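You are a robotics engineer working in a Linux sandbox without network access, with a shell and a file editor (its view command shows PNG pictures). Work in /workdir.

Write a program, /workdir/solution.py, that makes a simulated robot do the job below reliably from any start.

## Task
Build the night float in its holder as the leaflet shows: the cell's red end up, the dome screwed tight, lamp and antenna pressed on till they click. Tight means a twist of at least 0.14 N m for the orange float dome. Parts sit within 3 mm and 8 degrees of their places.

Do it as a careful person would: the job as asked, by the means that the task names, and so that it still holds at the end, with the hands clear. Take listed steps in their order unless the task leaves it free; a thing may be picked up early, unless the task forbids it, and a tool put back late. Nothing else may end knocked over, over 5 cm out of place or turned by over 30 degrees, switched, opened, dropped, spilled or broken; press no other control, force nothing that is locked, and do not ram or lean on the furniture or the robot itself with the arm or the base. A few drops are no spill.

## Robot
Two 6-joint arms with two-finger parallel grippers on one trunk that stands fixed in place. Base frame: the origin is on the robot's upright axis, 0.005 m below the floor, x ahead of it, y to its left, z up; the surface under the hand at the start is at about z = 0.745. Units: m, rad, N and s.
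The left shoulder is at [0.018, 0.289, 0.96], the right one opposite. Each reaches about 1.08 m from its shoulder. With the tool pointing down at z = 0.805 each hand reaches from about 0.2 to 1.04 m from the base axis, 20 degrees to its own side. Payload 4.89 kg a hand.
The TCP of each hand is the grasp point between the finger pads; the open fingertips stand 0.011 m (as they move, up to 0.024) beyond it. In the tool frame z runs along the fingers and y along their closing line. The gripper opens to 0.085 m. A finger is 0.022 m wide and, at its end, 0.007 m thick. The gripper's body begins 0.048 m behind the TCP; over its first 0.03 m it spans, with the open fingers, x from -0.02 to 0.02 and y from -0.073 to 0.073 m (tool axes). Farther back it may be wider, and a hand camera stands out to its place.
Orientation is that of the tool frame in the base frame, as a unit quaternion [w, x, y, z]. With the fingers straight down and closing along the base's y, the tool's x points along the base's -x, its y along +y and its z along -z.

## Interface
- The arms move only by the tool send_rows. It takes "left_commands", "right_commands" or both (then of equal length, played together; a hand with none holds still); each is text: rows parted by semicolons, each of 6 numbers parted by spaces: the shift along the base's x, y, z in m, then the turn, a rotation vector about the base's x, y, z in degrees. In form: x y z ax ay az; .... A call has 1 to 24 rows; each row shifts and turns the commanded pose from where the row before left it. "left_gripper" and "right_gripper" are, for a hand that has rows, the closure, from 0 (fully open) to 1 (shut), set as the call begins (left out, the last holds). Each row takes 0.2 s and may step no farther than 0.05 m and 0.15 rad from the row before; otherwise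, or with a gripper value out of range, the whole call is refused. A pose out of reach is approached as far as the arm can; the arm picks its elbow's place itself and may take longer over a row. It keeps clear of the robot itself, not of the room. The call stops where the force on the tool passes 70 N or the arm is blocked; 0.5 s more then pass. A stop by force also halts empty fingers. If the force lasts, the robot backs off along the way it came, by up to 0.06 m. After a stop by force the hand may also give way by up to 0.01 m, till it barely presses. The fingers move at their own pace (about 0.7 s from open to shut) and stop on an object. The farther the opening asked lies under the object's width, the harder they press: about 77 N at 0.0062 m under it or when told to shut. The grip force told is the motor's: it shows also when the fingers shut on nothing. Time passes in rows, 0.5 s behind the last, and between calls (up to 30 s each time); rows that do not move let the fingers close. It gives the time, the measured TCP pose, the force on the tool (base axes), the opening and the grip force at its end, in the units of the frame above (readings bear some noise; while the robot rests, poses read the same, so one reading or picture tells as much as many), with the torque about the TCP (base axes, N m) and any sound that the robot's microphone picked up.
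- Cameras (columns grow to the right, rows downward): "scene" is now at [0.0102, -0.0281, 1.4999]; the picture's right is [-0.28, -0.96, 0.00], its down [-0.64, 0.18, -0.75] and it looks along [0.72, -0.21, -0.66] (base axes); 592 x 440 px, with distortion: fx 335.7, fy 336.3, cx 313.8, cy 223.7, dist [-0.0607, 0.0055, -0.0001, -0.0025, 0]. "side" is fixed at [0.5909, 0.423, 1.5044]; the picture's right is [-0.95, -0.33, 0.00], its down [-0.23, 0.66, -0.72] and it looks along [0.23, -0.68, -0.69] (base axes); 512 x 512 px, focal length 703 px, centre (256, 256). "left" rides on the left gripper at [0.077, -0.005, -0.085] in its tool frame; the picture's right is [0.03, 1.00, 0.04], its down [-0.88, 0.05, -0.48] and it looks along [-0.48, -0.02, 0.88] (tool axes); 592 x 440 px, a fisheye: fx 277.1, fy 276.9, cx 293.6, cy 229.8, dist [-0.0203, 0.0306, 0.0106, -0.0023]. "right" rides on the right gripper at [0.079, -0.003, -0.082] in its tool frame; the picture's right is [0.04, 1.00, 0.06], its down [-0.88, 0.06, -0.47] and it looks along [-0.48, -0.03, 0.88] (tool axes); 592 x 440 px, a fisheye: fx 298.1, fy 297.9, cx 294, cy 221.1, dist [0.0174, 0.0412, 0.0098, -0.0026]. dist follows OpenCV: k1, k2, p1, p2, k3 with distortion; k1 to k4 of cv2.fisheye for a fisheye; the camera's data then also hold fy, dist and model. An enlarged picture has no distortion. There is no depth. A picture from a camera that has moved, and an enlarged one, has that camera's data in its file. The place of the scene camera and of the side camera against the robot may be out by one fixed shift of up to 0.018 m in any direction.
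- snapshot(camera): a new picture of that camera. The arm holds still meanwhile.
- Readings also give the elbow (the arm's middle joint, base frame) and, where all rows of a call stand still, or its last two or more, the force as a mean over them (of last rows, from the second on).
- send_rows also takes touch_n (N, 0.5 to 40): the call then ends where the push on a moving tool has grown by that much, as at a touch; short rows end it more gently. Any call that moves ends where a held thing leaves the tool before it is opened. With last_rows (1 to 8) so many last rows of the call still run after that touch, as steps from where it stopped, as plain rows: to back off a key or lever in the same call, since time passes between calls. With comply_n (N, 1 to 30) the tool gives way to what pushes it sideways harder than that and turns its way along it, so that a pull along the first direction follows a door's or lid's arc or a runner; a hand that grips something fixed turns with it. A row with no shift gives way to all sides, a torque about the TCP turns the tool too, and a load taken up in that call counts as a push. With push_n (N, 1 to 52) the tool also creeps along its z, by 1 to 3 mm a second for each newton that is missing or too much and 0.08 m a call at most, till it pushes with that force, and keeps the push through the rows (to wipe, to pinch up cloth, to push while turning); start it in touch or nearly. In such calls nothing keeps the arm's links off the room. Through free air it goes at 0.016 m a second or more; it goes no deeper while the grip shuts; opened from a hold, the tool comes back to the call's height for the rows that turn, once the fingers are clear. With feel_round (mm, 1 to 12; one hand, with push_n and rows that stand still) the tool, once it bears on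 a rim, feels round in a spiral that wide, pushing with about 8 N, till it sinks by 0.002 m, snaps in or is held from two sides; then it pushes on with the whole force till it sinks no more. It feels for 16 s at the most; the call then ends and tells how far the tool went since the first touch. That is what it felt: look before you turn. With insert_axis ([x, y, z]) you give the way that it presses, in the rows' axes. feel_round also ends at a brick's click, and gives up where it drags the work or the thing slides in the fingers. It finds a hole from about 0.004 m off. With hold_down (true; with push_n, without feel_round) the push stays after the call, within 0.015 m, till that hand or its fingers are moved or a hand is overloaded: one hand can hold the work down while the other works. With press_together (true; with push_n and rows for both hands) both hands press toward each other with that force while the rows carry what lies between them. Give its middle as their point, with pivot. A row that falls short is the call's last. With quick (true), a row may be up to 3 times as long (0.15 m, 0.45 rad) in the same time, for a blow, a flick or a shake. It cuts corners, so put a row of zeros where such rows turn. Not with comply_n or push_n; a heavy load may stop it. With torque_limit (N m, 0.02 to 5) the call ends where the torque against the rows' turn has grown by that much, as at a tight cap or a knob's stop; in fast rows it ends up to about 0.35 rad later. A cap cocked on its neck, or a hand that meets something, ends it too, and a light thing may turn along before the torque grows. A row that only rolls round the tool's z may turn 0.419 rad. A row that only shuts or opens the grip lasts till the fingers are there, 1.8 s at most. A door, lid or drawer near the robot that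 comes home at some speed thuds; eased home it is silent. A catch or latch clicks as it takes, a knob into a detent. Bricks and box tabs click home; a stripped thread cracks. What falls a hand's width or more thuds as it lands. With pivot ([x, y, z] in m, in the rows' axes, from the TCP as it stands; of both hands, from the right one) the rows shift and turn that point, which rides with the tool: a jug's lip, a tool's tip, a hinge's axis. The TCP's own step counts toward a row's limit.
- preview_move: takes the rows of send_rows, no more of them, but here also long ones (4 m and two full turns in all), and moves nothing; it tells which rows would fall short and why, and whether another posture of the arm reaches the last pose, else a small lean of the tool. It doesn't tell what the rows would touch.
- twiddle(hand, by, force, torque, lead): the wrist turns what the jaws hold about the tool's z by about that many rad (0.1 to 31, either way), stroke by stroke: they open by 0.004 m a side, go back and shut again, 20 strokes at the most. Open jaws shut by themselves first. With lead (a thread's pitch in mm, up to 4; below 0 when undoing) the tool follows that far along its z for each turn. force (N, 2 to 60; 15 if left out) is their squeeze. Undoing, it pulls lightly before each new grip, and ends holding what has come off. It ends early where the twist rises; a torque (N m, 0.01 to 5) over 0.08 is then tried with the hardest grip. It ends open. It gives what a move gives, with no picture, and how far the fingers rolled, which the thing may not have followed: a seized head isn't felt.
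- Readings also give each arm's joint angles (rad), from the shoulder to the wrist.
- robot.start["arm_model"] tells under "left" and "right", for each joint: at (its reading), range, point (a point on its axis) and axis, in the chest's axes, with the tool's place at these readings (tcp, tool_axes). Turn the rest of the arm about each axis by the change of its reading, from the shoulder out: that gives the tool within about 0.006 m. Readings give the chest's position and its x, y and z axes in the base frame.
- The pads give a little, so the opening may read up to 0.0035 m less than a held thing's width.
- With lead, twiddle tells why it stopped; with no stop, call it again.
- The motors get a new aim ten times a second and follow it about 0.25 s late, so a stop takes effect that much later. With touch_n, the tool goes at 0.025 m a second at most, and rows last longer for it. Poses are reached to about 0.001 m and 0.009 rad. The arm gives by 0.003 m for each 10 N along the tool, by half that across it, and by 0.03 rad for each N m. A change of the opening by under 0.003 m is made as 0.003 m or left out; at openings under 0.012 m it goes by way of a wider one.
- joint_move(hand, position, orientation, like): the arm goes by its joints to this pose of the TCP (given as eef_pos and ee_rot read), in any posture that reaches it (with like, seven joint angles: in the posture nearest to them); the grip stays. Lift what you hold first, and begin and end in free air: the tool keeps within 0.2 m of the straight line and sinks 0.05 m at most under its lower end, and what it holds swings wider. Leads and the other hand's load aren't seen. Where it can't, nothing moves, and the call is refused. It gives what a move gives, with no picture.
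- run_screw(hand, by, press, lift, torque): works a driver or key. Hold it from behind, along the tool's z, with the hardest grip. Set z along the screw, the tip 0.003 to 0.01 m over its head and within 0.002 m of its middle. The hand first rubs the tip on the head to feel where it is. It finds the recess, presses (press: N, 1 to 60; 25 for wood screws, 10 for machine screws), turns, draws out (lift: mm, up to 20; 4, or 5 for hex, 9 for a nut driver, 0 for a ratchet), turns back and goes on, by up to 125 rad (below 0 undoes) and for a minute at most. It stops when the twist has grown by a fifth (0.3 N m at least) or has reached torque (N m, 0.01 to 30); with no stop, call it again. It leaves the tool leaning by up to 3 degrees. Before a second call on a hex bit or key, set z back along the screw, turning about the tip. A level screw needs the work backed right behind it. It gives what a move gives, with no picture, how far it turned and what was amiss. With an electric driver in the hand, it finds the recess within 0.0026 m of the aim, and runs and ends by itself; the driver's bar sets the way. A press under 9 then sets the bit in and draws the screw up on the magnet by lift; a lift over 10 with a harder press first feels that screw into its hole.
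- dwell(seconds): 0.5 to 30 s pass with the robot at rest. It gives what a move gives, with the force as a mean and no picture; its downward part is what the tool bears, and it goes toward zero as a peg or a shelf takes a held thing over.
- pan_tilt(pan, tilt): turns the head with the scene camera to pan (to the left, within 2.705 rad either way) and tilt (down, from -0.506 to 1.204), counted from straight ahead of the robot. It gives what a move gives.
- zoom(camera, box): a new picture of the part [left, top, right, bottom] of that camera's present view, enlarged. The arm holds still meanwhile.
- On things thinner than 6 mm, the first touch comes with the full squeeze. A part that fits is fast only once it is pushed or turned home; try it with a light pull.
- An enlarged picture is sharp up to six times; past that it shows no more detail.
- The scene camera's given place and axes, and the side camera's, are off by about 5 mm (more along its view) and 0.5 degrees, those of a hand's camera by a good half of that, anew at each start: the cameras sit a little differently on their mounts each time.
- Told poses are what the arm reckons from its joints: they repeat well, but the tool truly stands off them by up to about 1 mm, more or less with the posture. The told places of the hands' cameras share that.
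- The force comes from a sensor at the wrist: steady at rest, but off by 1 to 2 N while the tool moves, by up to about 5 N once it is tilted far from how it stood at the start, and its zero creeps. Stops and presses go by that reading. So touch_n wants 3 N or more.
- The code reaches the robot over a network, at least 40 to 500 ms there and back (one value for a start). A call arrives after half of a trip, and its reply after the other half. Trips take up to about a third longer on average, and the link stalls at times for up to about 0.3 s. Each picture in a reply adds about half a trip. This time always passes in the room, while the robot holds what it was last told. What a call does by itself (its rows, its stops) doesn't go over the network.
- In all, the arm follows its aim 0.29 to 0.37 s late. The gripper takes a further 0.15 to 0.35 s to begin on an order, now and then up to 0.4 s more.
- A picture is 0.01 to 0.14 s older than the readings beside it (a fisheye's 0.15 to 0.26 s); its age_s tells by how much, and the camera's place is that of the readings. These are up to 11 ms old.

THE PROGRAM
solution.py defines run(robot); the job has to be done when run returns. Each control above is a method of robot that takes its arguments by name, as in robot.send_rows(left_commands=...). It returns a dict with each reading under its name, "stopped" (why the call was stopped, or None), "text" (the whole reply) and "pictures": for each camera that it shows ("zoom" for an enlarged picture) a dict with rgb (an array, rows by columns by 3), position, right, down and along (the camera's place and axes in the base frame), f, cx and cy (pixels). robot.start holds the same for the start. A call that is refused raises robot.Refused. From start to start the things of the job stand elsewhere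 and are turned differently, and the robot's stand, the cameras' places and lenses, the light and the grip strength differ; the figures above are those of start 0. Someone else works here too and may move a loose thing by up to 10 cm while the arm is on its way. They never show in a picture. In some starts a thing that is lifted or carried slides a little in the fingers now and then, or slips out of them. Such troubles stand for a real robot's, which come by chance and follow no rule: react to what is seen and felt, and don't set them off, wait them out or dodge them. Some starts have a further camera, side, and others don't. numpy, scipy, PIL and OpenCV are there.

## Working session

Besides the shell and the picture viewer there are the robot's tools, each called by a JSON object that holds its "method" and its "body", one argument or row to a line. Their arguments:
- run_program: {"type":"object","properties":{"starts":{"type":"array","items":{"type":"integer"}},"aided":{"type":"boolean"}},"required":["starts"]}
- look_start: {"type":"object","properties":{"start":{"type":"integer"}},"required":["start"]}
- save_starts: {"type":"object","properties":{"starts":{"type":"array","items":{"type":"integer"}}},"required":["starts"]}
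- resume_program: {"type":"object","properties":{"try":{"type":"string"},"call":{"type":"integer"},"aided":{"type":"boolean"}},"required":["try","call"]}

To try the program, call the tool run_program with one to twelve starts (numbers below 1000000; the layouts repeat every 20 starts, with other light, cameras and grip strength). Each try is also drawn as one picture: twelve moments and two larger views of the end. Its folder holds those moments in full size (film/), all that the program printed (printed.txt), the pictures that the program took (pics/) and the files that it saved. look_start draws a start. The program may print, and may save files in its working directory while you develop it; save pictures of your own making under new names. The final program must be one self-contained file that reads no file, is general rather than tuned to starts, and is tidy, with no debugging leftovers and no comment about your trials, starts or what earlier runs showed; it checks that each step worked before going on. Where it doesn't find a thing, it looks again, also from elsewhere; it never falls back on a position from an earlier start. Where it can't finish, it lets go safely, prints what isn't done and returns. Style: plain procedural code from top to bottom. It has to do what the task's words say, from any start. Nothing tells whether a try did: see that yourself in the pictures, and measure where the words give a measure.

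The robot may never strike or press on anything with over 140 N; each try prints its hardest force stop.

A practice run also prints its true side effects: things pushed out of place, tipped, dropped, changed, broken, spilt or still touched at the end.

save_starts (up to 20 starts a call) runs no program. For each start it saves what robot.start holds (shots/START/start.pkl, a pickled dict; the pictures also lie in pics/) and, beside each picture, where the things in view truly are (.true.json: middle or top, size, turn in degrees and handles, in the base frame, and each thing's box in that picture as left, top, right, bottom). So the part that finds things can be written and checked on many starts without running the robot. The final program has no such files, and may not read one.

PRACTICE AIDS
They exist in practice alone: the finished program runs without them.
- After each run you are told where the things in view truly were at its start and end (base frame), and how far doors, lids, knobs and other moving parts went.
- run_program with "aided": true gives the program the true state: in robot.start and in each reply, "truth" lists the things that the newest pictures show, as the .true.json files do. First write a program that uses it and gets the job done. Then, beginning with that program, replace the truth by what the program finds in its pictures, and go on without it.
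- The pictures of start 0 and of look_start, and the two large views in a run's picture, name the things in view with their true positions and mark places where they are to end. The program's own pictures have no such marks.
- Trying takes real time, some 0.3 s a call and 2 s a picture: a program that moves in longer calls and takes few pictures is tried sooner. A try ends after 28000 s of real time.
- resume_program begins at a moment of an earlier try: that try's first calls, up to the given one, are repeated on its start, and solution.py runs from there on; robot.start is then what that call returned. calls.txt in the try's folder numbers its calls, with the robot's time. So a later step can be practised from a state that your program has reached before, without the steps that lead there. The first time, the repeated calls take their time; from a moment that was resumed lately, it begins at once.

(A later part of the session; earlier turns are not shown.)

```bash
cd /workdir; cat src/60_handle.py src/70_build.py src/90_begin.py src/95_run.py
```

```text
# ---------------------------------------------------------------- picking up and putting down

def girth(name):
    return 2 * mm(WAISTS[name][0])


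def grip_of(name, held):
    """For a part's place in the tool frame: how much of its wall the pads hold, and their height over its foot (mm)."""
    tip = fingertip(girth(name))
    wall = held[0] + np.outer(mm(np.arange(*WAISTS[name][1:3], 0.25)), held[1])
    covered = (np.abs(wall[:, 0]) < 0.01) & (np.abs(wall[:, 2] - tip + 0.0185) < 0.018)
    corners = np.array([(x, 0, tip - z) for x in (-0.011, 0.011) for z in (0, 0.037)])
    return covered.sum() / 4, ((corners - held[0]) @ held[1]).min() / mm(1)


def grips(name, leans, rises):
    """Ways to hold a part, as its place in the tool frame, each with a cost."""
    found = []
    for lean in np.radians(leans):
        axis = np.array([np.sin(lean), 0, -np.cos(lean)])
        for rise in rises:
            for aside in (0, -0.003, 0.003, -0.005, 0.005, -0.009, 0.009):
                foot = fingertip(girth(name)) * UP - (mm(rise) + 0.011 * abs(axis[0])) * axis + aside * frame(axis)[:, 0]
                held = grip_of(name, (foot, axis))[0]
                inside = grip_of(name, (foot + 0.002 * UP, axis))[0] and abs(aside * axis[2]) < 0.0055
                if held >= WAISTS[name][3] and inside:
                    cost = abs(lean) + (lean != 0) + 150 * abs(aside + 0.009 * axis[0]) - 0.1 * min(held, 10)
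                    found.append((cost, (foot, axis)))
    return sorted(found, key=lambda grip: grip[0])


def poses_for(held, place, tilt=0.0):
    """The tool's poses, all round the axis of a place, that put a held part there, tilted about the closing line."""
    round_about = turn(np.radians(np.arange(0, 360, 10))[:, None] * UP)
    R = frame(place[1]) @ round_about @ turn([0, tilt, 0]) @ frame(held[1]).T
    return place[0] - R @ held[0], R


def way_up(R):
    """The steepest way in which the fingers slide off a part."""
    return unit(UP - R[..., 1] * R[..., 2:, 1])


def best_pose(hand, p, R, widths, skip, lift=0.06):
    """Of these poses the one that is best to come down to, as a cost and the pose. None if none will do."""
    cost = 0.1 * np.abs(roll_of(hand, p, R) - roll_of(hand, *pose(hand))) + np.where(np.abs(R[:, 2, 1]) > 0.6, np.inf, 0)
    for up, width in [(0, w) for w in widths] + [(lift * t, widths[-1]) for t in (0.25, 0.6, 1)]:
        q = p + up * way_up(R)
        cost[slack(hand, q, R) < 0.002] = np.inf
        i = np.flatnonzero(np.isfinite(cost))
        if not len(i):
            return None
        ground, things = room(hand, q[i], R[i], width, skip)
        cost[i] += np.where((ground < 0.0008) | (things < 0.0015), np.inf, 25 * np.clip(0.012 - things, 0, 1))
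    i = cost.argmin()
    return (cost[i], p[i], R[i]) if np.isfinite(cost[i]) else None


def seat_place(z):
    foot, axis = S["things"]["hull"]
    return foot + mm(z) * axis, axis


def delivery(hand, name, held):
    """The best pose to put a held part on the hull."""
    length, rise = grip_of(name, held)
    if length < WAISTS[name][3] - 2 or rise < 0.3 * RISE[name]:
        return None
    return best_pose(hand, *poses_for(held, seat_place(RIM[name] + 1)), (girth(name), girth(name) + 0.012), (name,), 0.04)


def resting(hand, name, held, tilts):
    """Yields poses that put a held part down on the board at one of these tilts, each with its cost."""
    widths = girth(name), girth(name) + 0.014
    for tilt in np.radians(tilts):
        drop = 0.0005 - lowest(name, np.array([np.sin(tilt), 0, np.cos(tilt)]))
        for point in free_spots(hand)[:6]:
            best = best_pose(hand, *poses_for(held, (point + drop * UP, UP), tilt), widths, (name,))
            if best:
                yield best


def plan_grasp(hand, name, choices, goal):
    """The best of these grips that can be taken and with which the goal can be reached: pose and opening, or None."""
    best = None
    for cost, held in choices:
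        if best and best[0] < cost:
            break
        for spare, penalty in ((0.016, 0), (0.008, 0.5)):
            found = best_pose(hand, *poses_for(held, S["things"][name]), (girth(name), girth(name) + spare), (name,))
            if found and (not best or cost + penalty + found[0] < best[0]) and goal(held):
                best = cost + penalty + found[0], found[1], found[2], girth(name) + spare
    return best and best[1:]


def holds(hand, name):
    return abs(opening(hand) - girth(name) + 0.0005) < 0.003


def squeeze(hand, name):
    set_jaws(hand, girth(name) - 0.007)


def pick(hand, name, p, R, width):
    """Checks from above that the part is still there, and takes it. Returns whether it is in the hand."""
    place, lift = S["things"][name], 0.06 * way_up(R)
    if not travel(hand, p + lift, R, width):
        return False
    pic = zoom(hand, middle(name, place), 0.06)
    notice([pic], [n for n in loose() if n != name])
    seen, shown = fit(name, place, [pic], (2, 1.5, 1), (0.001, 0.001, 0.0002), 0.0001)
    p = p + seen[0] - place[0]
    if shown[0] < 0.25 or room(hand, p[None], R[None], width, (name,))[1][0] < 0:
        S["measured"].pop(name, None)
        notice([zoom(hand, middle(name, place), 0.15)], [name])
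        return False
    blocked = glide(hand, p, R, step=0.005, touch_n=5)
    if blocked and np.linalg.norm(pose(hand)[0] - p) > 0.0025:
        S["measured"].clear()
        glide(hand, p + lift, R)
        return False
    squeeze(hand, name)
    held = in_hand(hand, seen)
    if not holds(hand, name):
        set_jaws(hand, width)
    shift(hand, lift, step=0.015)
    if not holds(hand, name):
        S["measured"].pop(name, None)
        return False
    forget(name)
    S["held"][hand] = name, held
    return True


def in_hand(hand, place):
    """A place in the tool frame, squared to the pads."""
    p, R = pose(hand)
    return (place[0] - p) @ R * [1, 0, 1], unit(place[1] @ R * [1, 0, 1])


def held_place(hand):
    (p, R), (foot, axis) = pose(hand), S["held"][hand][1]
    return p + R @ foot, R @ axis


def check_grip(hand, pic):
    """Measures how the part sits in the fingers. Returns whether it has slid."""
    name, before = S["held"][hand]
    place, shown = fit(name, held_place(hand), [pic], (5, 3, 2, 1, 1), 0.0008, 0.06)
    after = in_hand(hand, place)
    slid = shown[0] > 0.45 and np.linalg.norm(after[0] - before[0]) + height(name) * np.linalg.norm(after[1] - before[1]) / 2 > 0.0015
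    if slid:
        S["held"][hand] = name, after
    return slid


def release(hand, name):
    S["held"].pop(hand, None)
    set_jaws(hand, girth(name) + 0.012)
    shift(hand, 0.06 * way_up(pose(hand)[1]))


def put_down(hand):
    """Puts what a hand holds on a free spot of the board, as upright as can be. Returns whether the hand is empty."""
    name, held = S["held"][hand]
    for _, p, R in resting(hand, name, held, (0, 20, -20, 35, -35, 90, -90, 65, -65)):
        if not holds(hand, name):
            break
        if travel(hand, p + 0.05 * UP, R):
            glide(hand, p - 0.008 * UP, R, step=0.003, touch_n=3)
            if holds(hand, name):
                S["things"][name] = held_place(hand)
            release(hand, name)
            return True
    if holds(hand, name):
        return False
    release(hand, name)
    return True


# ---------------------------------------------------------------- building

def set_hull(place):
    """Notes the hull's place. What is fitted goes along with it, and so does the board if that has been moved."""
    S["things"]["hull"] = place
    S["things"].update({name: seat_place(z) for name, z in S["fitted"].items()})
    foot = S["things"]["holder"][0]
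    if np.linalg.norm((place[0] - foot)[:2]) > 0.002:
        set_board(np.r_[place[0][:2], foot[2]], S["yaw"])


def inspect(hand, name):
    """Measures the hull anew from two sides, with a part's seat in view. Returns the pictures."""
    aim = {"dome": 98, "antenna": 120}.get(name, 85)
    for _ in range(3):
        park(other(hand))
        if hand not in S["calibrated"]:
            calibrate(hand)
        pics = []
        for _ in range(2):
            pic = look(hand, seat_place(aim)[0], mm(aim - 45) * 0.8, pics, 0.11 + mm(aim) * 0.7, 54, ("hull",) + PARTS)
            pics += [pic] if pic else []
        if len(pics) == 2:
            place, shown = fit("hull", S["things"]["holder"], pics, (6, 4, 3, 2, 1, 1), (0.003, 0.003, 0.0002), 0.02)
            if shown.mean() > 0.4:
                set_hull(place)
                S["measured"]["hull"] = hand
                return pics
        find_kit()
    raise Stuck("the hull is not seen in its holder")


def check_hull(hand, pic):
    """Looks past the held part at the hull. Returns whether that has moved, or None if it is not there."""
    name, top = S["held"][hand][0], "dome" if "dome" in S["fitted"] else "hull"
    S["things"][name] = held_place(hand)
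    place, shown = fit(top, S["things"][top], [pic], (5, 3, 2, 1, 1), (0.003, 0.003, 0.0001), 0.0001)
    forget(name)
    off = (place[0] - S["things"][top][0]) * [1, 1, 0]
    if shown[0] < 0.25:
        return None
    moved = shown[0] > 0.45 and np.linalg.norm(off) > 0.0015
    if moved:
        set_hull((S["things"]["hull"][0] + off, S["things"]["hull"][1]))
    return moved


def in_bore(hand, name, slanted):
    """Whether the ballast or the cell is down in the bore: none of it shows at the mouth, and the cell hides the brass."""
    def share(finish, pic, first, last):
        points = np.array([seat_place(z)[0] for z in np.linspace(first, last, 12)])
        return tint(finish, sample(pic["rgb"], project(pic, points)[None]) * S["gains"][hand]).mean()

    mouth = {"brass": 91, "red": 82, "blue": 82}
    if any(share(finish, pic, z, z + 8) > 0.3 for finish, z in mouth.items() for pic in slanted):
        return False
    steep = look(hand, seat_place(80)[0], 0.025, [], 0.16, 83, ("hull",) + PARTS)
    if not steep:
        raise Stuck("there is no way to look into the hull")
    return (share("brass", steep, 62, 72) > 0.3) == (name == "ballast")


def on_seat(hand, name):
    """Looks at a part that was let go over the hull. Returns how far (mm) it sits above home, or None if it is off."""
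    S["things"][name] = seat_place(min(INSIDE[name], HOME[name] + 4))
    pics = inspect(hand, name)
    forget(name)
    if name in PARTS[:2] and in_bore(hand, name, pics):
        return 0.0
    place, shown = recognise(name, seat_place(INSIDE[name] + MARKS[name][2] * 0.6)[0], pics)
    if shown.max() < 0.6 or thing_gap(middle(name, place), "hull", S["things"]["hull"]) < -0.004:
        return None
    S["things"][name], S["measured"][name] = place, hand
    off = (place[0] - seat_place(HOME[name])[0]) @ frame(S["things"]["hull"][1]) / mm(1)
    straight = np.hypot(*off[:2]) < 2.5 and degrees_between(place[1], S["things"]["hull"][1]) < 7
    return off[2] if straight and name in PARTS[2:] else None


def fetch(name):
    """Finds a part and takes it in a grip in which it can be fitted. Returns the hand that holds it, or None.

    A part that cannot be taken that way is moved to a free spot of the board, nearer to upright.
    """
    if name not in S["things"] and not search(name):
        S["false"].clear()
        return None
    far = {hand: np.linalg.norm((S["things"][name][0] - S["arms"][hand]["base"])[:2]) for hand in HANDS}
    for hand in HANDS[::-1] if far["right"] < max(0.84, far["left"]) else HANDS:
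        park(other(hand))
        if S["measured"].get("hull") != hand:
            inspect(hand, name)
        for near in [n for n in loose() if n != name and n in S["things"] and n not in S["measured"]]:
            if np.linalg.norm(S["things"][near][0] - S["things"][name][0]) < radius(name) + radius(near) + 0.045:
                locate(near, hand)
        if S["measured"].get(name) != hand and not locate(name, hand):
            if name in S["things"]:
                continue
            return None
        choices = grips(name, range(-90, 91, 15), [RISE[name]])
        grasp = plan_grasp(hand, name, choices, lambda held: delivery(hand, name, held))
        if grasp:
            return hand if pick(hand, name, *grasp) else None
        choices = grips(name, range(-150, 151, 15), (2, -4, -10))
        for tilts in ((0,), (20, -20, 35, -35) if radius(name) > height(name) / 3 else (), (90, -90)):
            grasp = plan_grasp(hand, name, choices, lambda held: any(resting(hand, name, held, tilts)))
            if grasp:
                if pick(hand, name, *grasp) and not put_down(hand):
                    raise Stuck("there is no way to put the %s down" % name)
                return None
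    S["measured"].clear()
    return None


def depth(hand):
    """The height of the held part's foot on the hull, in mm."""
    foot, axis = S["things"]["hull"]
    return (held_place(hand)[0] - foot) @ axis / mm(1)


def offer(hand, name):
    """Brings the held part over the hull and lowers it into its seat. Returns whether it went in.

    It is lined up again if it has slid or the hull has moved. If it bears on the rim, it is tried a little to each side.
    """
    nudges = [np.zeros(3)] * 2 + list(0.002 * level(np.radians((0, 180, 90, 270))))
    for _ in range(10):
        best = nudges and delivery(hand, name, S["held"][hand][1])
        if not best:
            return False
        R = best[2]
        high, low, end = (seat_place(z)[0] + R @ (nudges[0] - S["held"][hand][1][0]) for z in
                          (RIM[name] + 28, RIM[name] + 9, INSIDE[name] - 1.5 if name in PARTS[:2] else HOME[name] - 2))
        near = np.linalg.norm(low - pose(hand)[0]) < 0.012 and np.abs(R - pose(hand)[1]).max() < 0.2
        if not near and not travel(hand, high, R):
            return False
        glide(hand, low, R, step=0.005, touch_n=5)
        if not holds(hand, name):
            return False
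        pic = zoom(hand, held_place(hand)[0], 0.02 + 0.6 * height(name) + radius(name) / 2)
        slid, moved = check_grip(hand, pic), check_hull(hand, pic)
        if moved is None:
            return False
        if slid or moved:
            continue
        glide(hand, low, R)
        glide(hand, end, R, step=0.0015, touch_n=3)
        if not holds(hand, name):
            return False
        if depth(hand) < INSIDE[name] or clicked():
            return True
        glide(hand, low, R, step=0.005)
        nudges.pop(0)
    return False


def come_over(hand, name, rise, width, R=None):
    """Comes down over a part on the hull till the fingertips are this far (mm) above its home. Returns the pose."""
    held = ((fingertip(width) + mm(rise)) * UP, -UP)
    foot, axis = S["things"][name]
    foot = np.r_[(foot + mm(rise) * axis)[:2], seat_place(HOME[name])[0][2]]
    if R is None:
        best = best_pose(hand, *poses_for(held, (foot, UP)), (width,), ("hull",) + PARTS)
        R = best[2] if best else DOWN
    p = foot - R @ held[0]
    if not travel(hand, p + 0.06 * UP, R, width) or glide(hand, p, R, step=0.005, touch_n=5):
        raise Stuck("the %s cannot be reached on the hull" % name)
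    glide(hand, p, R)
    return p, R


def clicked():
    """Whether the last thing heard of a push fit was its click."""
    return [word for word in S["heard"] if word in ("snap", "click", "pop")][-1:] in (["snap"], ["click"])


def press(hand, name):
    """Presses on the lamp's top, both sides of its bulb, or on the antenna's tip. Returns whether it clicked."""
    top, width = (11, 0.0105) if name == "lamp" else (55.2, 0.0)
    p, R = come_over(hand, name, top + 8, width)
    zero = force(hand)[2]
    shift(hand, -mm(10) * UP, step=0.002, touch_n=3)
    for _ in range(30):
        push, sunk = force(hand)[2] - zero, p[2] - pose(hand)[0][2]
        if push > (8 if clicked() else 58) or sunk > mm(13):
            break
        shift(hand, np.r_[0.5 * (p - pose(hand)[0])[:2], -0.002])
    for _ in range(15):
        if force(hand)[2] - zero > 2.5:
            shift(hand, np.r_[0.5 * (p - pose(hand)[0])[:2], 0.005])
    shift(hand, 0.04 * UP, step=0.01)
    return clicked()


def hold_hull(hand):
    """Grips the hull from the side, under its shoulder. Returns the bearing of the hand from the hull."""
    park(other(hand))
    axis = np.array([np.sin(np.radians(75)), 0, -np.cos(np.radians(75))])
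    p, R = poses_for((0.008 * UP - mm(61) * axis, axis), S["things"]["holder"])
    way = [p - back * R[:, :, 2] for back in (0, 0.02, 0.045, 0.07)]
    gap = np.min([room(hand, q, R, 0.07, ("hull", "cell", "lamp", "dome")) for q in way], (0, 1))
    reach = np.min([slack(hand, q, R) for q in way], 0)
    cost = degrees_between(-R[:, :, 2] * [1, 1, 0], level(np.radians(110))) / 30 + 200 * np.clip(0.012 - gap, 0, 1)
    for i in [i for i in np.argsort(cost) if gap[i] > 0.003 and reach[i] > 0.003][:5]:
        if not travel(hand, way[-1][i], R[i], 0.07):
            continue
        if not glide(hand, p[i], R[i], step=0.005, touch_n=6):
            glide(hand, p[i], R[i])
            set_jaws(hand, mm(44) - 0.006)
            if abs(opening(hand) - mm(43)) < 0.003:
                return np.arctan2(-R[i, 1, 2], -R[i, 0, 2])
        let_hull_go(hand)
    raise Stuck("the hull cannot be held")


def let_hull_go(hand):
    set_jaws(hand, 0.07)
    shift(hand, -0.07 * pose(hand)[1][:, 2])
    park(hand)


def twist(hand):
    return S["now"][hand + "_ft_torque"][2]


def screw(hand, name):
    """Screws the dome down in strokes while the other hand holds the hull. Returns whether it came tight."""
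    bearing, snug, tight = hold_hull(other(hand)), False, False
    try:
        S["things"][name] = S["things"]["holder"][0] + mm(81) * UP, UP
        p, R = come_over(hand, name, 9, girth(name) + 0.01, turn((bearing + np.radians(44)) * UP) @ DOWN)
        zero = twist(hand)
        for _ in range(18):
            glide(hand, p, R)
            squeeze(hand, name)
            if not holds(hand, name):
                break
            if not snug:
                snug = send(hand, [np.radians([0, 0, 0, 0, 0, -4])] * 22, push_n=4, torque_limit=0.08)
            elif send(hand, [np.radians([0, 0, 0, 0, 0, -1.5])] * 24, torque_limit=TIGHT):
                for _ in range(25):
                    shift(hand, np.zeros(3), np.radians(-0.6) * UP)
                    tight = twist(hand) - zero > TIGHT
                    if tight:
                        break
            if tight:
                break
            set_jaws(hand, girth(name) + 0.01)
            glide(hand, p, R)
    finally:
        release(hand, name)
        park(hand)
        let_hull_go(other(hand))
    return tight


def install(name):
    """Fetches a part, puts it on the hull and makes it fast, beginning again wherever a check fails."""
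    fasten = {"lamp": press, "dome": screw, "antenna": press}.get(name)
    for _ in range(15):
        hand = fetch(name)
        if not hand:
            continue
        S["heard"].clear()
        if not offer(hand, name):
            S["measured"].clear()
            if holds(hand, name):
                if not put_down(hand):
                    raise Stuck("there is no way to put the %s down" % name)
                continue
        release(hand, name)
        hand = "right" if fasten else hand
        above, fast = on_seat(hand, name), not fasten
        for _ in range(3):
            if above is not None and not (fast and above < 3.5):
                fast = fasten(hand, name)
                above = on_seat(hand, name)
        if above is not None:
            if not (fast and above < 3.5):
                raise Stuck("the %s does not go home" % name)
            S["fitted"][name] = HOME[name] + above
            set_hull(S["things"]["hull"])
            return
    raise Stuck("the %s could not be brought to its seat" % name)


def begin(robot):
    start = robot.start
    S.clear()
    S.update(robot=robot, now=start, heard=[], held={}, things={}, fitted={}, measured={}, false=[], calibrated=[],
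             scale=1.0, table=0.745)
    S["arms"] = {hand: read_arm(start, hand) for hand in HANDS}
    S["lenses"] = {camera: picture(camera, data) for camera, data in start["pictures"].items()}
    S["fixes"] = {camera: np.zeros(6) for camera in S["lenses"]}
    S["gains"] = {camera: np.ones(3) for camera in S["lenses"]}
    S["mounts"] = {}
    for hand in HANDS:
        (p, R), lens = pose(hand), S["lenses"][hand]
        S["mounts"][hand] = (lens["at"] - p) @ R, R.T @ lens["axes"]


def run(robot):
    begin(robot)
    S["board"] = (np.array([0.75, 0, 0.7]), np.eye(3), np.array([0.3, 0.5, 0.16]))
    S["leaflet"] = (np.array([1.2, 0, 0.8]), np.eye(3), np.array([0.38, 0.6, 0.2]))
    try:
        take_stock()
        S["measured"]["hull"] = "right"
        for name in PARTS:
            install(name)
        print("The night float is built.")
    except Stuck as reason:
        print("Not done: %s. Still to be fitted: %s." % (reason, ", ".join(loose())))
    for hand in HANDS:
        park(hand)
```

```bash
cd /workdir; cat src/40_fit.py
```

```text
# ---------------------------------------------------------------- fitting outlines

def tint(finish, rgb):
    """How much these white-balanced colours look like a finish."""
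    if finish in ("white", "black", "pale"):
        return np.log(rgb.min(-1) + 12) * (-0.8 if finish == "black" else 0.8)
    if finish == "bare":
        return 1 - sum(tint(colour, rgb) for colour in ("wood", "orange", "green", "lime"))
    if finish not in TINTS:
        return np.zeros(rgb.shape[:-1])
    first, last, weak, strong = TINTS[finish]
    hue, saturation, value = cv2.split(cv2.cvtColor(rgb.astype(np.float32), cv2.COLOR_RGB2HSV))
    off = np.abs((hue - (first + last) / 2 + 180) % 360 - 180) - (last - first) / 2
    return np.clip(1 - off / 7, 0, 1) * np.clip((saturation * value / (value + 10) - weak) / (strong - weak), 0, 1)


def cast(name, at, ways):
    """The face that each ray meets first (-1 for none) and how far off, all in the drawing's frame."""
    r, z = np.array([corner[:2] for corner in PROFILES[name]], float).T[:, :, None]
    r0, r1, z0, z1 = r[:-1], r[1:], z[:-1], z[1:]
    with np.errstate(all="ignore"):
        flare = (r1 - r0) / (z1 - z0)
        wide = r0 + flare * (at[2] - z0)
        a = dot(ways[:, :2], ways[:, :2]) - (flare * ways[:, 2]) ** 2
        b = ways[:, :2] @ at[:2] - wide * flare * ways[:, 2]
        root = np.sqrt(b * b - a * (at[:2] @ at[:2] - wide ** 2))
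        t = np.where(z0 == z1, (z0 - at[2]) / ways[:, 2], np.stack([-b - root, -b + root]) / a)
        hit = at + t[..., None] * ways
        part = np.where(z0 == z1, (np.hypot(hit[..., 0], hit[..., 1]) - r0) / (r1 - r0), (hit[..., 2] - z0) / (z1 - z0))
        t = np.where((part >= 0) & (part <= 1) & (t > 0), t, np.inf).min(0)
    return np.where(np.isfinite(t.min(0)), t.argmin(0), -1), t.min(0)


def outline(name, at):
    """The edges between finishes seen from a place in the drawing's frame: points, sideways steps, both finishes."""
    points, tangents = [], []
    for (r0, z0, _), (r1, z1, _) in zip(PROFILES[name], PROFILES[name][1:]):
        angle = np.linspace(0, 2 * np.pi, int(5 * r0), endpoint=False)
        points.append(r0 * level(angle) + z0 * UP)
        tangents.append(level(angle + np.pi / 2))
        cosine = (r0 + (r1 - r0) * (at[2] - z0) / (z1 - z0)) / np.hypot(*at[:2]) if z1 > z0 + 1.2 else 1
        for side in (-1, 1) if abs(cosine) < 1 else ():
            out = level(np.arctan2(at[1], at[0]) + side * np.arccos(cosine))
            foot, top, count = r0 * out + z0 * UP, r1 * out + z1 * UP, int((z1 - z0) / 1.2)
            points.append(foot + np.outer(np.arange(count) + 0.5, top - foot) / count)
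            tangents.append(np.tile(top - foot, (count, 1)))
    points = np.concatenate(points)
    sides = unit(np.cross(points - at, np.concatenate(tangents)))
    ways = unit(points - at + np.array([-0.7, -0.03, 0.03, 0.7])[:, None, None] * sides)
    face, depth = [v.reshape(4, -1) for v in cast(name, at, ways.reshape(-1, 3))]
    finish = np.array([corner[2] for corner in PROFILES[name]])[face]
    keep = (finish[0] == finish[1]) & (finish[1] != finish[2]) & (finish[2] == finish[3])
    keep &= (depth[1:3].min(0) > np.linalg.norm(points - at, axis=1) - 2.5) & np.all(finish != "dim", 0)
    return points[keep], sides[keep], finish[1][keep], finish[2][keep]


def placed(points, place):
    return place[0] + mm(points) @ frame(place[1]).T


def edges(name, place, pic, reach):
    """Seeks a thing's edges within reach (mm) of where they should be: points, pixels found, normals, clearness."""
    points, sides, before, after = outline(name, (eye(pic)[0] - place[0]) @ frame(place[1]) / mm(1))
    pixels = project(pic, placed(points, place))
    normals = project(pic, placed(points + sides, place)) - pixels
    steps = np.arange(-24, 25) * max(reach, 1.6) / 18
    keep = in_view(pic, pixels + steps[0] * normals) & in_view(pic, pixels + steps[-1] * normals)
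    keep &= sight_gap(pic, placed(points, place), (name,)) > 0
    points, pixels, normals, before, after = [v[keep] for v in (points, pixels, normals, before, after)]
    if not len(points):
        return points, pixels, normals, np.zeros(0)
    rgb = sample(pic["rgb"], pixels[:, None] + steps[:, None] * normals[:, None]) * S["gains"][pic["camera"]]
    likeness = np.zeros(rgb.shape[:2])
    for finish in set(before) | set(after):
        likeness += tint(finish, rgb) * (1.0 * (before == finish) - (after == finish))[:, None]
    drop = sum(likeness[:, 6 - i:43 - i] - likeness[:, 6 + i:43 + i] for i in (3, 4, 5, 6)) / 4
    slope = np.linalg.norm(rgb[:, 7:44] - rgb[:, 5:42], axis=-1)
    off = np.abs(steps[6:43]) / reach
    score = np.clip(drop, 0, 1) * np.sqrt(slope) * (off <= 1) * (1 - 0.3 * off)
    best, row = np.clip(score.argmax(1), 1, 35), np.arange(len(points))
    low, peak, high = (slope[row, best + i] for i in (-1, 0, 1))
    nudge = np.clip((high - low) / np.maximum(2 * (2 * peak - low - high), 1e-6), -1, 1)
    found = pixels + (steps[best + 6] + nudge * steps[25])[:, None] * normals
    return points, found, normals / dot(normals, normals)[:, None], np.clip(2.5 * drop[row, best] - 0.25, 0, 1)


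def fit(name, place, pics, reaches, shift_by=0.05, tilt_by=1.0, calibrate=False):
    """Fits a place to ever nearer edges in the pictures. Returns it and the share of its edges that each one shows.

    shift_by and tilt_by tell how far off the first place may be. Each picture may drift a little as a whole, as the
    arm's posture puts it out. To calibrate also fits the kit's scale and the camera's correction.
    """
    camera, first, drift = pics[0]["camera"], place, np.ravel([pic.get("drift", (0.0, 0.0)) for pic in pics])
    spread = np.r_[drift + 3, np.ones(3) * shift_by, [tilt_by] * 3, [0.05] + [0.003] * 3 + [0.006] * 3 if calibrate else []]

    def drifted(by):
        return [dict(pic, centre=pic["centre"] + pair) for pic, pair in zip(pics, by.reshape(-1, 2))]

    def moved(points, x):
        centre = middle(name, place)
        return centre + x[:3] + (points - centre) @ turn(x[3:6]).T * (1 + x[6:7].sum())

    def misses(change):
        more, x = np.split(change * spread, [len(drift)])
        fix = S["fixes"][camera] + x[7:] if calibrate else None
        return np.concatenate([dot(project(pic, moved(placed(points, place), x), fix) - found, normals)
                               for pic, (points, found, normals, _) in zip(drifted(drift + more), seen)])

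    for reach in reaches:
        seen = [edges(name, place, pic, reach) for pic in drifted(drift)]
        change, clear = np.zeros(len(spread)), np.concatenate([e[3] for e in seen])
        miss = misses(change)
        slopes = np.stack([(misses(1e-4 * step) - miss) / 1e-4 for step in np.eye(len(spread))], 1)
        gone = np.r_[drift, middle(name, place) - middle(name, first), np.cross(first[1], place[1]), S["scale"] - 1,
                     S["fixes"][camera]][:len(spread)] / spread
        for width in reach * np.array([1, 0.5, 0.3, 0.2, 0.2]):
            weighted = slopes.T * clear / (1 + ((miss + slopes @ change) / width) ** 2) ** 2
            change = -np.linalg.solve(weighted @ slopes + np.eye(len(spread)), weighted @ miss + gone)
        more, x = np.split(change * spread, [len(drift)])
        place, drift = (moved(place[0], x), turn(x[3:6]) @ place[1]), drift + more
        if calibrate:
            S["scale"] *= 1 + x[6]
            S["fixes"][camera] = S["fixes"][camera] + x[7:]
    return place, np.array([support(name, place, pic) for pic in drifted(np.clip(drift, -12, 12))])


def support(name, place, pic, reach=0.8):
    """The share of a thing's edges that a picture shows where this place has them."""
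    points, found, normals, clear = edges(name, place, pic, 1.5 * reach)
    miss = dot(project(pic, placed(points, place)) - found, normals)
    return np.sum(clear * np.clip(1 - (miss / reach) ** 2, 0, 1)) / max(len(points), 15)
```

```bash
cd /workdir; cat src/50_find.py; cat dev/hook.py; cat dev/ed.py; cat dev/odd.sh; cat dev/res.py; cat dev/r1.py
```

```text
# ---------------------------------------------------------------- finding things

def balance(camera, whites):
    """Sets a camera's white balance from colours that should be neutral."""
    whites = whites[whites.max(1) < 248]
    if len(whites) > 10:
        S["gains"][camera] = np.median((whites.mean(1, keepdims=True) + 1) / (whites + 1), 0)


def set_board(foot, yaw):
    """Lays out the board round the foot of the hull, which stands at its middle."""
    axes = turn(yaw * UP)
    S.update(yaw=yaw, table=foot[2] - mm(14), board=(foot - mm(7) * UP, axes, BOARD * S["scale"] / 2))
    S["things"].update(holder=(foot, UP), peg=(foot + axes @ mm(PEG), UP))


def survey(pic):
    """Finds the board and the leaflet behind it in a wide picture. Returns whether both are there."""
    cells = np.stack(np.meshgrid(np.arange(0.2, 1.4, 0.003), np.arange(-0.9, 0.9, 0.003)), -1)

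    def plan(z):
        return sample(pic["rgb"], project(pic, np.insert(cells, 2, z, -1))) * S["gains"][pic["camera"]]

    def patches(mask, least):
        mask = cv2.morphologyEx(mask.astype(np.uint8), cv2.MORPH_CLOSE, np.ones((3, 3)))
        mask = cv2.morphologyEx(mask, cv2.MORPH_OPEN, cv2.getStructuringElement(cv2.MORPH_ELLIPSE, (least, least)))
        borders = cv2.findContours(mask, cv2.RETR_EXTERNAL, cv2.CHAIN_APPROX_SIMPLE)[0]
        return [cells[border[:, 0, 1], border[:, 0, 0]].astype(np.float32) for border in borders]

    def misfit(box):
        return np.abs(np.sort(box[1]) / BOARD[:2] - 1).max()

    top = plan(S["table"] + mm(7))
    boxes = [cv2.minAreaRect(patch) for patch in patches(tint("wood", top) - tint("orange", top) > 0.5, 7)]
    if not boxes or misfit(min(boxes, key=misfit)) > 0.3:
        return False
    centre, size, angle = min(boxes, key=misfit)
    foot = np.r_[centre, S["table"] + mm(14)]
    set_board(foot, np.radians((angle + 90 * (size[0] > size[1]) + 90) % 180 - 90))

    top, gap = plan(S["table"]), box_gap(np.insert(cells, 2, foot[2], -1), S["board"])
    paper = top.min(-1) > 1.35 * np.median(top.min(-1)[(gap > 0.02) & (gap < 0.1)])
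    borders = patches(paper & (gap > 0.006) & (gap < 0.24) & (cells[..., 0] > foot[0]), 3)
    if not borders:
        return False
    corners = cv2.approxPolyDP(cv2.convexHull(max(borders, key=cv2.contourArea)), 0.008, True)[:, 0]
    ends = min(zip(corners, np.roll(corners, 1, 0)), key=lambda pair: np.linalg.norm(sum(pair) / 2 - foot[:2]))
    along = ends[1] - ends[0]
    axes = turn(-np.arctan(along[0] / along[1]) * UP) @ turn([0, np.radians(18), 0])
    half = np.array([0.08, max(np.linalg.norm(along) / 2, 0.2) + 0.02, 0.15])
    S["leaflet"] = (np.r_[sum(ends) / 2, S["table"]] + axes @ (half * [1, 0, 1]), axes, half)
    return True


def spots(name, pic):
    """Where a picture may show a thing, as pairs of a score and a point on the thing; the best comes first."""
    finish, wide, high = MARKS[name]
    z, (at, axes) = S["table"] + mm(14 + high), eye(pic)
    size = np.array(pic["rgb"].shape[1::-1])
    depth = (on_level(pic, size / 2, z) - at) @ axes[:, 2]
    small = np.clip(size * 5 * depth / (pic["focal"][0] * mm(wide)), 24, size).astype(int)
    r = pic["focal"][0] * mm(wide) / depth * small[0] / size[0]
    image = cv2.resize(tint(finish, pic["rgb"] * S["gains"][pic["camera"]]), small, interpolation=cv2.INTER_AREA)
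    score = cv2.GaussianBlur(image, (0, 0), 0.55 * r, borderType=cv2.BORDER_CONSTANT) - cv2.GaussianBlur(image, (0, 0), 1.8 * r)
    peaks = (score > 0.1) & (score == cv2.dilate(score, np.ones((int(4 * r) | 1,) * 2)))
    grid, found = np.stack(np.meshgrid(np.arange(small[0]), np.arange(small[1])), -1) + 0.5, []
    for value, pixel in sorted(zip(score[peaks], grid[peaks]), key=lambda peak: -peak[0])[:25]:
        for _ in range(2 * (name != "hull")):
            weight = image * (np.linalg.norm(grid - pixel, axis=-1) < r * max(1.7 * high / wide, 1.5))
            pixel = np.tensordot(weight, grid, 2) / (weight.sum() + 1e-9)
        pixel = pixel * size / small
        point = on_level(pic, pixel, z)
        if box_gap(point - mm(high) * UP, S["board"]) > 0.002:
            point = on_level(pic, pixel, z - mm(14))
        if box_gap(point, S["board"]) < 0.3 and (name not in PARTS or sight_gap(pic, point[None], loose())[0] > 0.001):
            found.append((value, point))
    return found


def loose():
    return [name for name in PARTS if name not in S["fitted"]]


def notice(pics, names):
    """Notes where the pictures show these parts, unless that is where they have been measured."""
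    for name in names:
        found = [(score, point, pic) for pic in pics for score, point in spots(name, pic)
                 if all(n != name or np.linalg.norm(point - p) > 0.02 for n, p in S["false"])]
        if not found:
            continue
        score, point, pic = max(found, key=lambda spot: spot[0])
        if name in S["measured"]:
            off = np.cross(middle(name, S["things"][name]) - point, unit(point - eye(pic)[0]))
            if np.linalg.norm(off) < height(name) / 2 + 0.005:
                continue
        if score > (0.45 if name in S["things"] else 0.2):
            S["things"][name] = (point - mm(MARKS[name][2]) * UP, UP)
            S["measured"].pop(name, None)


def forget(name):
    S["things"].pop(name, None)
    S["measured"].pop(name, None)


def on_board(x, y):
    return S["things"]["holder"][0] + S["board"][1] @ [x, y, 0]


def find_kit():
    """Turns the head over the table till it sees the board. Returns that picture."""
    for hand in HANDS:
        park(hand)
    for pan in (-0.05, 0.5, -0.6):
        call("pan_tilt", pan=pan, tilt=0.78)
        lens = S["lenses"]["scene"] = picture("scene", call("snapshot", camera="scene")["pictures"]["scene"])
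        pic = zoom("scene", on_level(lens, lens["centre"], S["table"]), 0.55)
        colours = pic["rgb"].reshape(-1, 3)
        for camera in S["gains"]:
            balance(camera, colours[colours.min(1) > np.percentile(colours.min(1), 80)])
        if survey(pic):
            S["measured"].clear()
            set_hull(S["things"]["holder"])
            return pic
    raise Stuck("the kit's board was not found")


def search(name):
    """Looks for a part with the head's camera, then with the hands' cameras from behind and from the sides."""
    for hand in HANDS:
        park(hand)
    forget(name)
    notice([zoom("scene", on_board(0.02, y), 0.2) for y in (-0.16, 0.16)], loose())
    for x, y in ((0.08, 0.1), (0.08, -0.1), (0.04, 0.28), (0.04, -0.28), (-0.1, 0.15), (-0.1, -0.15)):
        if name not in S["things"]:
            hand = HANDS[y < 0]
            park(other(hand))
            pic = look(hand, on_board(x, y), 0.18, [S["lenses"]["scene"]], distance=0.3, slope=60, skip=PARTS)
            notice([pic] if pic else [], loose())
    for x, y in ((-0.25, 0.18), (-0.25, -0.18), (0, 0.42), (0, -0.42)):
        if name not in S["things"]:
            for hand in HANDS:
                park(hand)
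            notice([zoom("scene", on_board(x, y), 0.2)], [name])
    return name in S["things"]


def meet(sights, point):
    """The point nearest to these sight lines; on a single line, the one at the height of the given point."""
    across = [np.eye(3) - np.outer(unit(far - at), unit(far - at)) for at, far in sights] + [0.01 * np.outer(UP, UP)]
    return np.linalg.solve(sum(across), sum(m @ p for m, p in zip(across, [at for at, _ in sights] + [point])))


def free_spots(hand):
    """Points of the board with room about them, the best first."""
    points = np.array([on_board(x, y) for x in np.arange(-0.08, 0.07, 0.035) for y in np.arange(-0.175, 0.18, 0.035)])
    far = np.linalg.norm(points - S["arms"][hand]["base"], axis=1) + np.linalg.norm(points - on_board(0, 0), axis=1)
    return points[np.argsort(0.1 * far - np.minimum(things_gap(points), 0.075))]


def touch_board(hand):
    """Feels how much higher the board is than the cameras put it."""
    for point in free_spots(hand)[:4]:
        hover = point + (fingertip(0.02) + 0.06) * UP
        if not travel(hand, hover, DOWN, 0.02):
            continue
        touched = shift(hand, -0.075 * UP, step=0.004, touch_n=3)
        rise = pose(hand)[0][2] - fingertip(opening(hand)) - point[2]
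        glide(hand, hover, DOWN)
        if touched and abs(rise) < 0.0105:
            return rise
    raise Stuck("the board was not felt where the cameras show it")


def calibrate(hand):
    """Looks at the hull from all round and fits its place, the scale and this camera's correction to the pictures."""
    park(other(hand))
    neck, pics, seen = S["things"]["hull"][0] + mm(77) * UP, [], []
    for distance, slope in ((0.24, 60), (0.18, 56), (0.16, 56), (0.18, 70), (0.22, 50), (0.22, 64)):
        pic = look(hand, neck, 0.045 if pics else 0.075, pics, distance, slope, ("hull",)) if len(pics) < 4 else None
        for point in [point for _, point in spots("hull", pic) if np.linalg.norm(point - neck) < 0.06] + [neck] if pic else []:
            place, shown = fit("hull", (point - mm(77) * UP, UP), [pic], (12, 9, 6, 4, 3, 2, 1), (0.05, 0.05, 0.02), 0.001)
            if shown[0] > 0.35:
                pics.append(pic)
                seen.append((eye(pic)[0], place[0] + mm(77) * UP))
                neck = meet(seen, neck)
                break
    if len(pics) < 3:
        raise Stuck("the hull was not found in its holder")
    place = (np.r_[neck[:2], S["things"]["holder"][0][2]] if S["calibrated"] else neck - mm(77) * UP), UP
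    aimed = [dict(pic, drift=project(pic, far) - project(pic, place[0] + mm(77) * UP)) for pic, (_, far) in zip(pics, seen)]
    known = (0.05, 0.05, 0.0001) if S["calibrated"] else 0.05
    place = fit("hull", place, aimed, (3, 2, 1, 1), known, 0.02 if S["fitted"] else 0.001, True)[0]
    ring = placed(15 * level(np.arange(24) * np.pi / 12) + 83 * UP, place)
    if "lamp" not in S["fitted"]:
        balance(hand, np.concatenate([sample(pic["rgb"], project(pic, ring)[None])[0] for pic in pics]))
    S["things"]["hull"] = place
    S["calibrated"].append(hand)
    return pics


def take_stock():
    """Finds the board, the leaflet and the hull, and ties the cameras to them and to a touch on the board."""
    wide = find_kit()
    pics = calibrate("right")
    for felt in (False, True):
        foot = S["things"]["hull"][0]
        if felt:
            rise = touch_board("right")
            S["fixes"]["right"][:3] += rise * UP @ pics[0]["axes"]
            S["things"]["hull"] = fit("hull", (foot + rise * UP, UP), pics, (3, 2, 1), (0.05, 0.05, 1e-6), 0.001, True)[0]
            foot = S["things"]["hull"][0]
        set_board(foot, S["yaw"])
        survey(wide)
        S["fixes"]["scene"][:3] += (foot - S["things"]["holder"][0]) @ wide["axes"]
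        survey(wide)
        set_board(foot, S["yaw"])
        if not felt:
            park("right")
            notice([zoom("scene", on_board(0.02, y), 0.2) for y in (-0.16, 0.16)], PARTS)


def spot_peg(pic):
    """Trues up the board's turn by the steel peg near its end, if a picture shows that."""
    foot, peg = S["things"]["holder"][0], S["things"]["peg"][0]
    for _, point in spots("peg", pic) if in_view(pic, project(pic, peg), 40) else []:
        if np.linalg.norm((point - peg)[:2]) < 0.008:
            place, shown = fit("peg", (point - mm(8) * UP, UP), [pic], (2, 1, 1), (0.005, 0.005, 0.0001), 0.0001)
            if shown[0] > 0.6:
                set_board(foot, S["yaw"] + np.cross(unit(peg - foot), unit(place[0] - foot))[2])
                S["things"]["peg"] = place
                return


def lowest(name, axis):
    """How far a part's lowest point is above the middle of its foot."""
    return min(mm(z * axis[2] - r * np.hypot(*axis[:2])) for r, z, _ in PROFILES[name])


def recognise(name, point, pics):
    """The place of a part near a point, whichever way it lies, and the share of its edges that each picture shows."""
    def rough(axis):
        return fit(name, (point - mm(MARKS[name][2]) * axis, axis), pics, (7, 5, 3))

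    def fine(result):
        return fit(name, result[0], pics, (3, 2, 1, 1))

    def badness(result):
        place, shown = result
        counts = [len(edges(name, place, pic, 1)[0]) for pic in pics]
        corners = np.concatenate([r * level(np.arange(12) * np.pi / 6) + z * UP for r, z, _ in PROFILES[name]])
        sunk = np.clip(-0.003 - ground_gap(placed(corners, place)).min(), 0, 0.003)
        return (0.35 + 100 * sunk - shown) @ counts

    best = fine(rough(UP))
    if best[1].min() < 0.8:
        axes = [np.sin(t) * level(b) + np.cos(t) * UP for t in np.radians((45, 90, 135)) for b in np.arange(8) * np.pi / 4]
        best = min([best] + [fine(r) for r in sorted(map(rough, axes + [-UP]), key=lambda r: -r[1].mean())[:4]], key=badness)
    (foot, axis), shown = best
    if name == "ballast" and axis[2] < 0:
        foot, axis = foot + height(name) * axis, -axis
    for ground in (S["table"], S["table"] + mm(14)):
        if degrees_between(axis, UP) < 0.08 / height(name) and abs(foot[2] - ground) < 0.0025:
            foot, axis = np.r_[middle(name, (foot, axis))[:2], ground], UP
    return (foot, axis), shown


def locate(name, hand):
    """Measures a part from two sides or more. A part that is not where it was thought to be is forgotten."""
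    foot, axis = S["things"][name]
    point, taken, pics, sights = foot + mm(MARKS[name][2]) * axis, [], [], []
    for _ in range(5):
        pic = len(taken) - len(pics) < 2 and look(hand, point, 0.045 if pics else 0.07, taken[-3:], skip=(name,))
        if not pic:
            break
        taken.append(pic)
        spot_peg(pic)
        found = [p for _, p in spots(name, pic) if np.linalg.norm(p - point) < 0.06]
        if not found:
            continue
        pics.append(pic)
        sights.append((eye(pic)[0], found[0]))
        point = meet(sights[-2:], found[0])
        if len(pics) > 1:
            place, shown = recognise(name, point, pics[-3:])
            if np.sort(shown)[-2] > (0.7 if len(taken) < 3 else 0.55):
                S["things"][name] = place
                S["measured"][name] = hand
                return True
    if taken:
        S["false"].append((name, foot + mm(MARKS[name][2]) * axis))
        forget(name)
    return False



# ======== development hooks
import pickle as _pk, time as _tm, traceback as _tb
np.set_printoptions(precision=1,suppress=True,linewidth=170)
_V=[]; _T={}; _N=[0]; _P=[]; _OV=[]; _D=[0]
_LF=open('log.txt','w')
def _log(*a): print('%d %.0f%s'%(_N[0],S['now']['clock'],' '*_D[0]),*a,file=_LF,flush=True)
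def _tru(r):
    for t in r.get('truth') or []:
        if 'starter' not in t['name']: _T[{'insert':'lamp'}.get(t['name'].split()[-1],t['name'].split()[-1])]=t
_call=call
def call(control,**a):
    _N[0]+=1; r=_call(control,**a); _tru(r)
    if r.get('stopped') or 'heard:' in r['text'] or (_V and control=='send_rows' and _V[0] in [f.name for f in _tb.extract_stack()]):
        h='left' if 'left_commands' in a else 'right'
        _log('!',control,re.sub(r'^.*?: ','',str(r.get('stopped')))[:50],re.findall(r'heard: (.*)',r['text']),np.array(r[h+'_eef_pos'])*1000,r[h+'_wrist_force'],r[h+'_ft_torque'][2],r[h+'_gripper_width'])
    return r
_zoom=zoom
def zoom(camera,point,reach):
    p=_zoom(camera,point,reach); p['id']=_N[0]
    q=dict(p); q['rgb']=cv2.imencode('.jpg',np.clip(p['rgb'],0,255).astype(np.uint8)[:,:,::-1],[1,96,cv2.IMWRITE_JPEG_SAMPLING_FACTOR,cv2.IMWRITE_JPEG_SAMPLING_FACTOR_444])[1]
    q['S']=_pk.loads(_pk.dumps({k:(v if k!='now' else {a:b for a,b in v.items() if a not in('pictures','text','arm_model','truth')}) for k,v in S.items() if k not in('robot','lenses')})); q['T']=dict(_T); q['why']=[f.name for f in _tb.extract_stack()[:-1] if f.name not in('w','look')][-1]
    _P.append(q); return p
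def _fmt(v):
    if isinstance(v,np.ndarray): return str(v*1000) if v.shape==(3,) else 'R(z %s x %s)'%(v[:,2],v[:,0]) if v.shape==(3,3) else str(v)
    if isinstance(v,(tuple,list)): return '('+', '.join(_fmt(x) for x in v[:4])+')'
    if isinstance(v,dict): return 'pic'
    if isinstance(v,float): return '%.4g'%v
    return '' if callable(v) else str(v)[:40]
def _desc(name,pl):
    t=_T.get(name); s='mid %s tilt %.1f'%(middle(name,pl)*1000,degrees_between(pl[1],UP))
    return s+(' | err %s true tilt %s'%((middle(name,pl)-t['centre'])*1000,t['tilt']) if t else '')
def _over(name,pl,pics):
    for p in pics:
        im=np.clip(p['rgb'],0,255).astype(np.uint8); pts,found,nrm,w=edges(name,pl,p,1.2)
        for a,c in zip(project(p,placed(pts,pl)),w): cv2.circle(im,tuple(int(v*16) for v in a-.5),26,(0,255,255) if c>.5 else (255,0,255),-1,cv2.LINE_AA,4)
        im=cv2.resize(im,(300,300),interpolation=cv2.INTER_AREA); cv2.putText(im,'%d %s'%(p['id'],name),(3,14),0,.5,(255,255,0)); cv2.imwrite('o%04d_%s.jpg'%(p['id'],name),im[:,:,::-1])
_fit=fit
def fit(name,place,pics,*a,**k):
    r=_fit(name,place,pics,*a,**k); who=_tb.extract_stack()[-2].name
    if who not in('rough','fine','<listcomp>','<genexpr>','spot_peg') and not (who=='calibrate' and len(pics)==1):
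        _log('fit',who,name,[round(float(v),2) for v in r[1]],'moved',(r[0][0]-place[0])*1000,'%.1f deg'%degrees_between(r[0][1],place[1]),_desc(name,r[0])); _over(name,r[0],pics)
    return r
_rec=recognise
def recognise(name,point,pics):
    t=_tm.process_time(); r=_rec(name,point,pics); _log('recognise',name,[round(float(v),2) for v in r[1]],_desc(name,r[0]),'%.1fs'%(_tm.process_time()-t)); _over(name,r[0],pics); return r
def _wrap(n,quiet=False):
    f=globals()[n]
    def w(*a,**k):
        _D[0]+=1; t=_tm.process_time()
        try: r=f(*a,**k)
        finally: _D[0]-=1
        if not quiet or not r: _log(n,*[_fmt(x) for x in a[:2]],'->',_fmt(r),'%.1fs'%(_tm.process_time()-t))
        return r
    globals()[n]=w
for _n in 'search touch_board locate plan_grasp pick put_down on_seat in_bore depth offer press hold_hull screw install'.split():
    if _n in globals(): _wrap(_n)
for _n in ('travel','look'): _wrap(_n,True)
def _odd(n):
    f=globals()[n]
    def w(*a):
        r=f(*a)
        if r is None or r: _log(n,'->',r)
        return r
    globals()[n]=w
_odd('check_grip'); _odd('check_hull')
_run=run
def run(robot):
    _tru(robot.start)
    try: _run(robot)
    finally:
        _log('end scale %.3f'%S['scale'],'heights',{n:round(float((t['centre'][2]-_T['hull']['centre'][2])/mm(1)+44.7-BULK[n][-1][2]/2-HOME[n]),1) for n,t in _T.items() if n in PARTS},'hull tilt',_T.get('hull',{}).get('tilt')); _pk.dump(_P,open('pics.pkl','wb'))
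import re,glob
def _f(pat):
    fs=[f for f in sorted(glob.glob('/workdir/src/*.py')) if pat in open(f).read()]; assert len(fs)==1,(pat,fs); return fs[0]
def sub(a,b):
    f=_f(a); s=open(f).read(); assert s.count(a)==1,(f,a,s.count(a)); open(f,'w').write(s.replace(a,b))
def fn(name,new):
    f=_f('def %s('%name); s=open(f).read(); m=re.search(r'^def %s\(.*?(?=^def |^# ---|\Z)'%name,s,re.S|re.M); assert m,name
    open(f,'w').write(s[:m.start()]+(new.strip('\n')+'\n\n\n' if new else '')+s[m.end():])
#!/bin/bash
# prints what was out of the ordinary in each try
for d in "$@"; do echo "== $d"; grep -E -- "-> False|check_(grip|hull) ->|left the tool|on_seat.*None|put_down|search|thud|pop|crack|blocked|look.*None|70 N|Traceback" $d/log.txt | grep -v "check_grip.*-> False" | cut -c1-170; done

# ======== resume helper
def _restore(robot,run,call_id):
    P=_pk.load(open('/workdir/runs/%s/pics.pkl'%run,'rb')); p=[q for q in P if q['id']<=call_id][-1]
    st=_pk.load(open('/workdir/runs/%s/start.pkl'%run,'rb')) if 0 else None
    S.clear(); S.update(p['S']); S.update(robot=robot,now=robot.start); _N[0]=call_id
    S['lenses']={c:picture(c,_call('snapshot',camera=c)['pictures'][c]) for c in ('scene','left','right')}
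    _T.update(p['T']); _N[0]+=3
_c2=call
def call(control,**a):
    r0=_c2(control,**a); r=S['now']; _log(control,np.array(r['right_eef_pos'])*1000,r['right_wrist_force'],r['right_ft_torque'],r['right_gripper_width'],[(k,_T[k]['centre'],_T[k]['tilt']) for k in ('lamp','board')]); return r0
def run(robot):
    _restore(robot,'016_start8',90)
    zoom('scene',on_board(0,0),0.4)
    release('right','lamp')
    on_seat('right','lamp')
```

```bash
cd /workdir; rm -rf dev/src_v2; cp -r src dev/src_v2; cat src/*.py | awk 'length>120 {print NR": "$0}'; ls dev; cat build.sh; sed -n '/hold_hull/,/install dome/p' runs/021_start9/log.txt | cut -c1-170
```

```text
334:         wanted = np.minimum(gap[0] + 0.15 * np.linalg.norm(ps - p0, axis=1), gap[-1] + 0.15 * np.linalg.norm(ps - p, axis=1))
557:     spread = np.r_[drift + 3, np.ones(3) * shift_by, [tilt_by] * 3, [0.05] + [0.003] * 3 + [0.006] * 3 if calibrate else []]
658:     score = cv2.GaussianBlur(image, (0, 0), 0.55 * r, borderType=cv2.BORDER_CONSTANT) - cv2.GaussianBlur(image, (0, 0), 1.8 * r)
775:         for point in [point for _, point in spots("hull", pic) if np.linalg.norm(point - neck) < 0.06] + [neck] if pic else []:
776:             place, shown = fit("hull", (point - mm(77) * UP, UP), [pic], (12, 9, 6, 4, 3, 2, 1), (0.05, 0.05, 0.02), 0.001)
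785:     aimed = [dict(pic, drift=project(pic, far) - project(pic, place[0] + mm(77) * UP)) for pic, (_, far) in zip(pics, seen)]
805:             S["things"]["hull"] = fit("hull", (foot + rise * UP, UP), pics, (3, 2, 1), (0.05, 0.05, 1e-6), 0.001, True)[0]
851:         axes = [np.sin(t) * level(b) + np.cos(t) * UP for t in np.radians((45, 90, 135)) for b in np.arange(8) * np.pi / 4]
852:         best = min([best] + [fine(r) for r in sorted(map(rough, axes + [-UP]), key=lambda r: -r[1].mean())[:4]], key=badness)
912:                 foot = fingertip(girth(name)) * UP - (mm(rise) + 0.011 * abs(axis[0])) * axis + aside * frame(axis)[:, 0]
935:     cost = 0.1 * np.abs(roll_of(hand, p, R) - roll_of(hand, *pose(hand))) + np.where(np.abs(R[:, 2, 1]) > 0.6, np.inf, 0)
958:     return best_pose(hand, *poses_for(held, seat_place(RIM[name] + 1)), (girth(name), girth(name) + 0.012), (name,), 0.04)
1040:     slid = shown[0] > 0.45 and np.linalg.norm(after[0] - before[0]) + height(name) * np.linalg.norm(after[1] - before[1]) / 2 > 0.0015
1118:     """Whether the ballast or the cell is down in the bore: none of it shows at the mouth, and the cell hides the brass."""
1192:     It is lined up again if it has slid or the hull has moved. If it bears on the rim, it is tried a little to each side.
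base0.py
c1.py
c2.py
c3.py
c4.py
c5.py
c6.py
c7.py
c8.py
cal.pkl
col.pkl
collect.py
e1.py
e2.py
e3.py
e4.py
e5.py
e6.py
e7.py
e8.py
ed.py
f1.py
f2.py
f3.py
f4.py
grid.py
hook.py
lib.py
mont.py
odd.sh
r1.py
res.py
s1.py
src_v1
src_v2
tile.py
v1.py
v2.py
v_press.py
#!/bin/bash
cd /workdir; cat src/*.py "$@" > solution.py; python3 -m py_compile solution.py && wc -l solution.py
171 354   hold_hull left -> 1.396 0.0s
232 537   ! send_rows the torque grew by the amount asked; the commanded [] [700.   30.6 850.4] [0.7, 0.7, 0.2] -0.09 0.0432
237 548   ! send_rows the torque grew by the amount asked; the commanded [] [699.5  30.7 850.4] [0.3, 0.5, 0.1] 0.02 0.0432
245 568  screw right dome -> True 0.4s
249 576   fit inspect hull [0.76, 0.8] moved [ 0.2 -0.5  0. ] 0.2 deg mid [699.8  30.2 790.8] tilt 0.2 | err [-0.2  0.2 -0.2] true tilt 0
249 576   recognise dome [0.62, 0.79] mid [700.1  30.  848.2] tilt 0.7 | err [0.1 0.  1.2] true tilt 0 2.6s
249 576  on_seat right dome -> 2.983 2.9s
249 576 install dome -> None 6.8s
```

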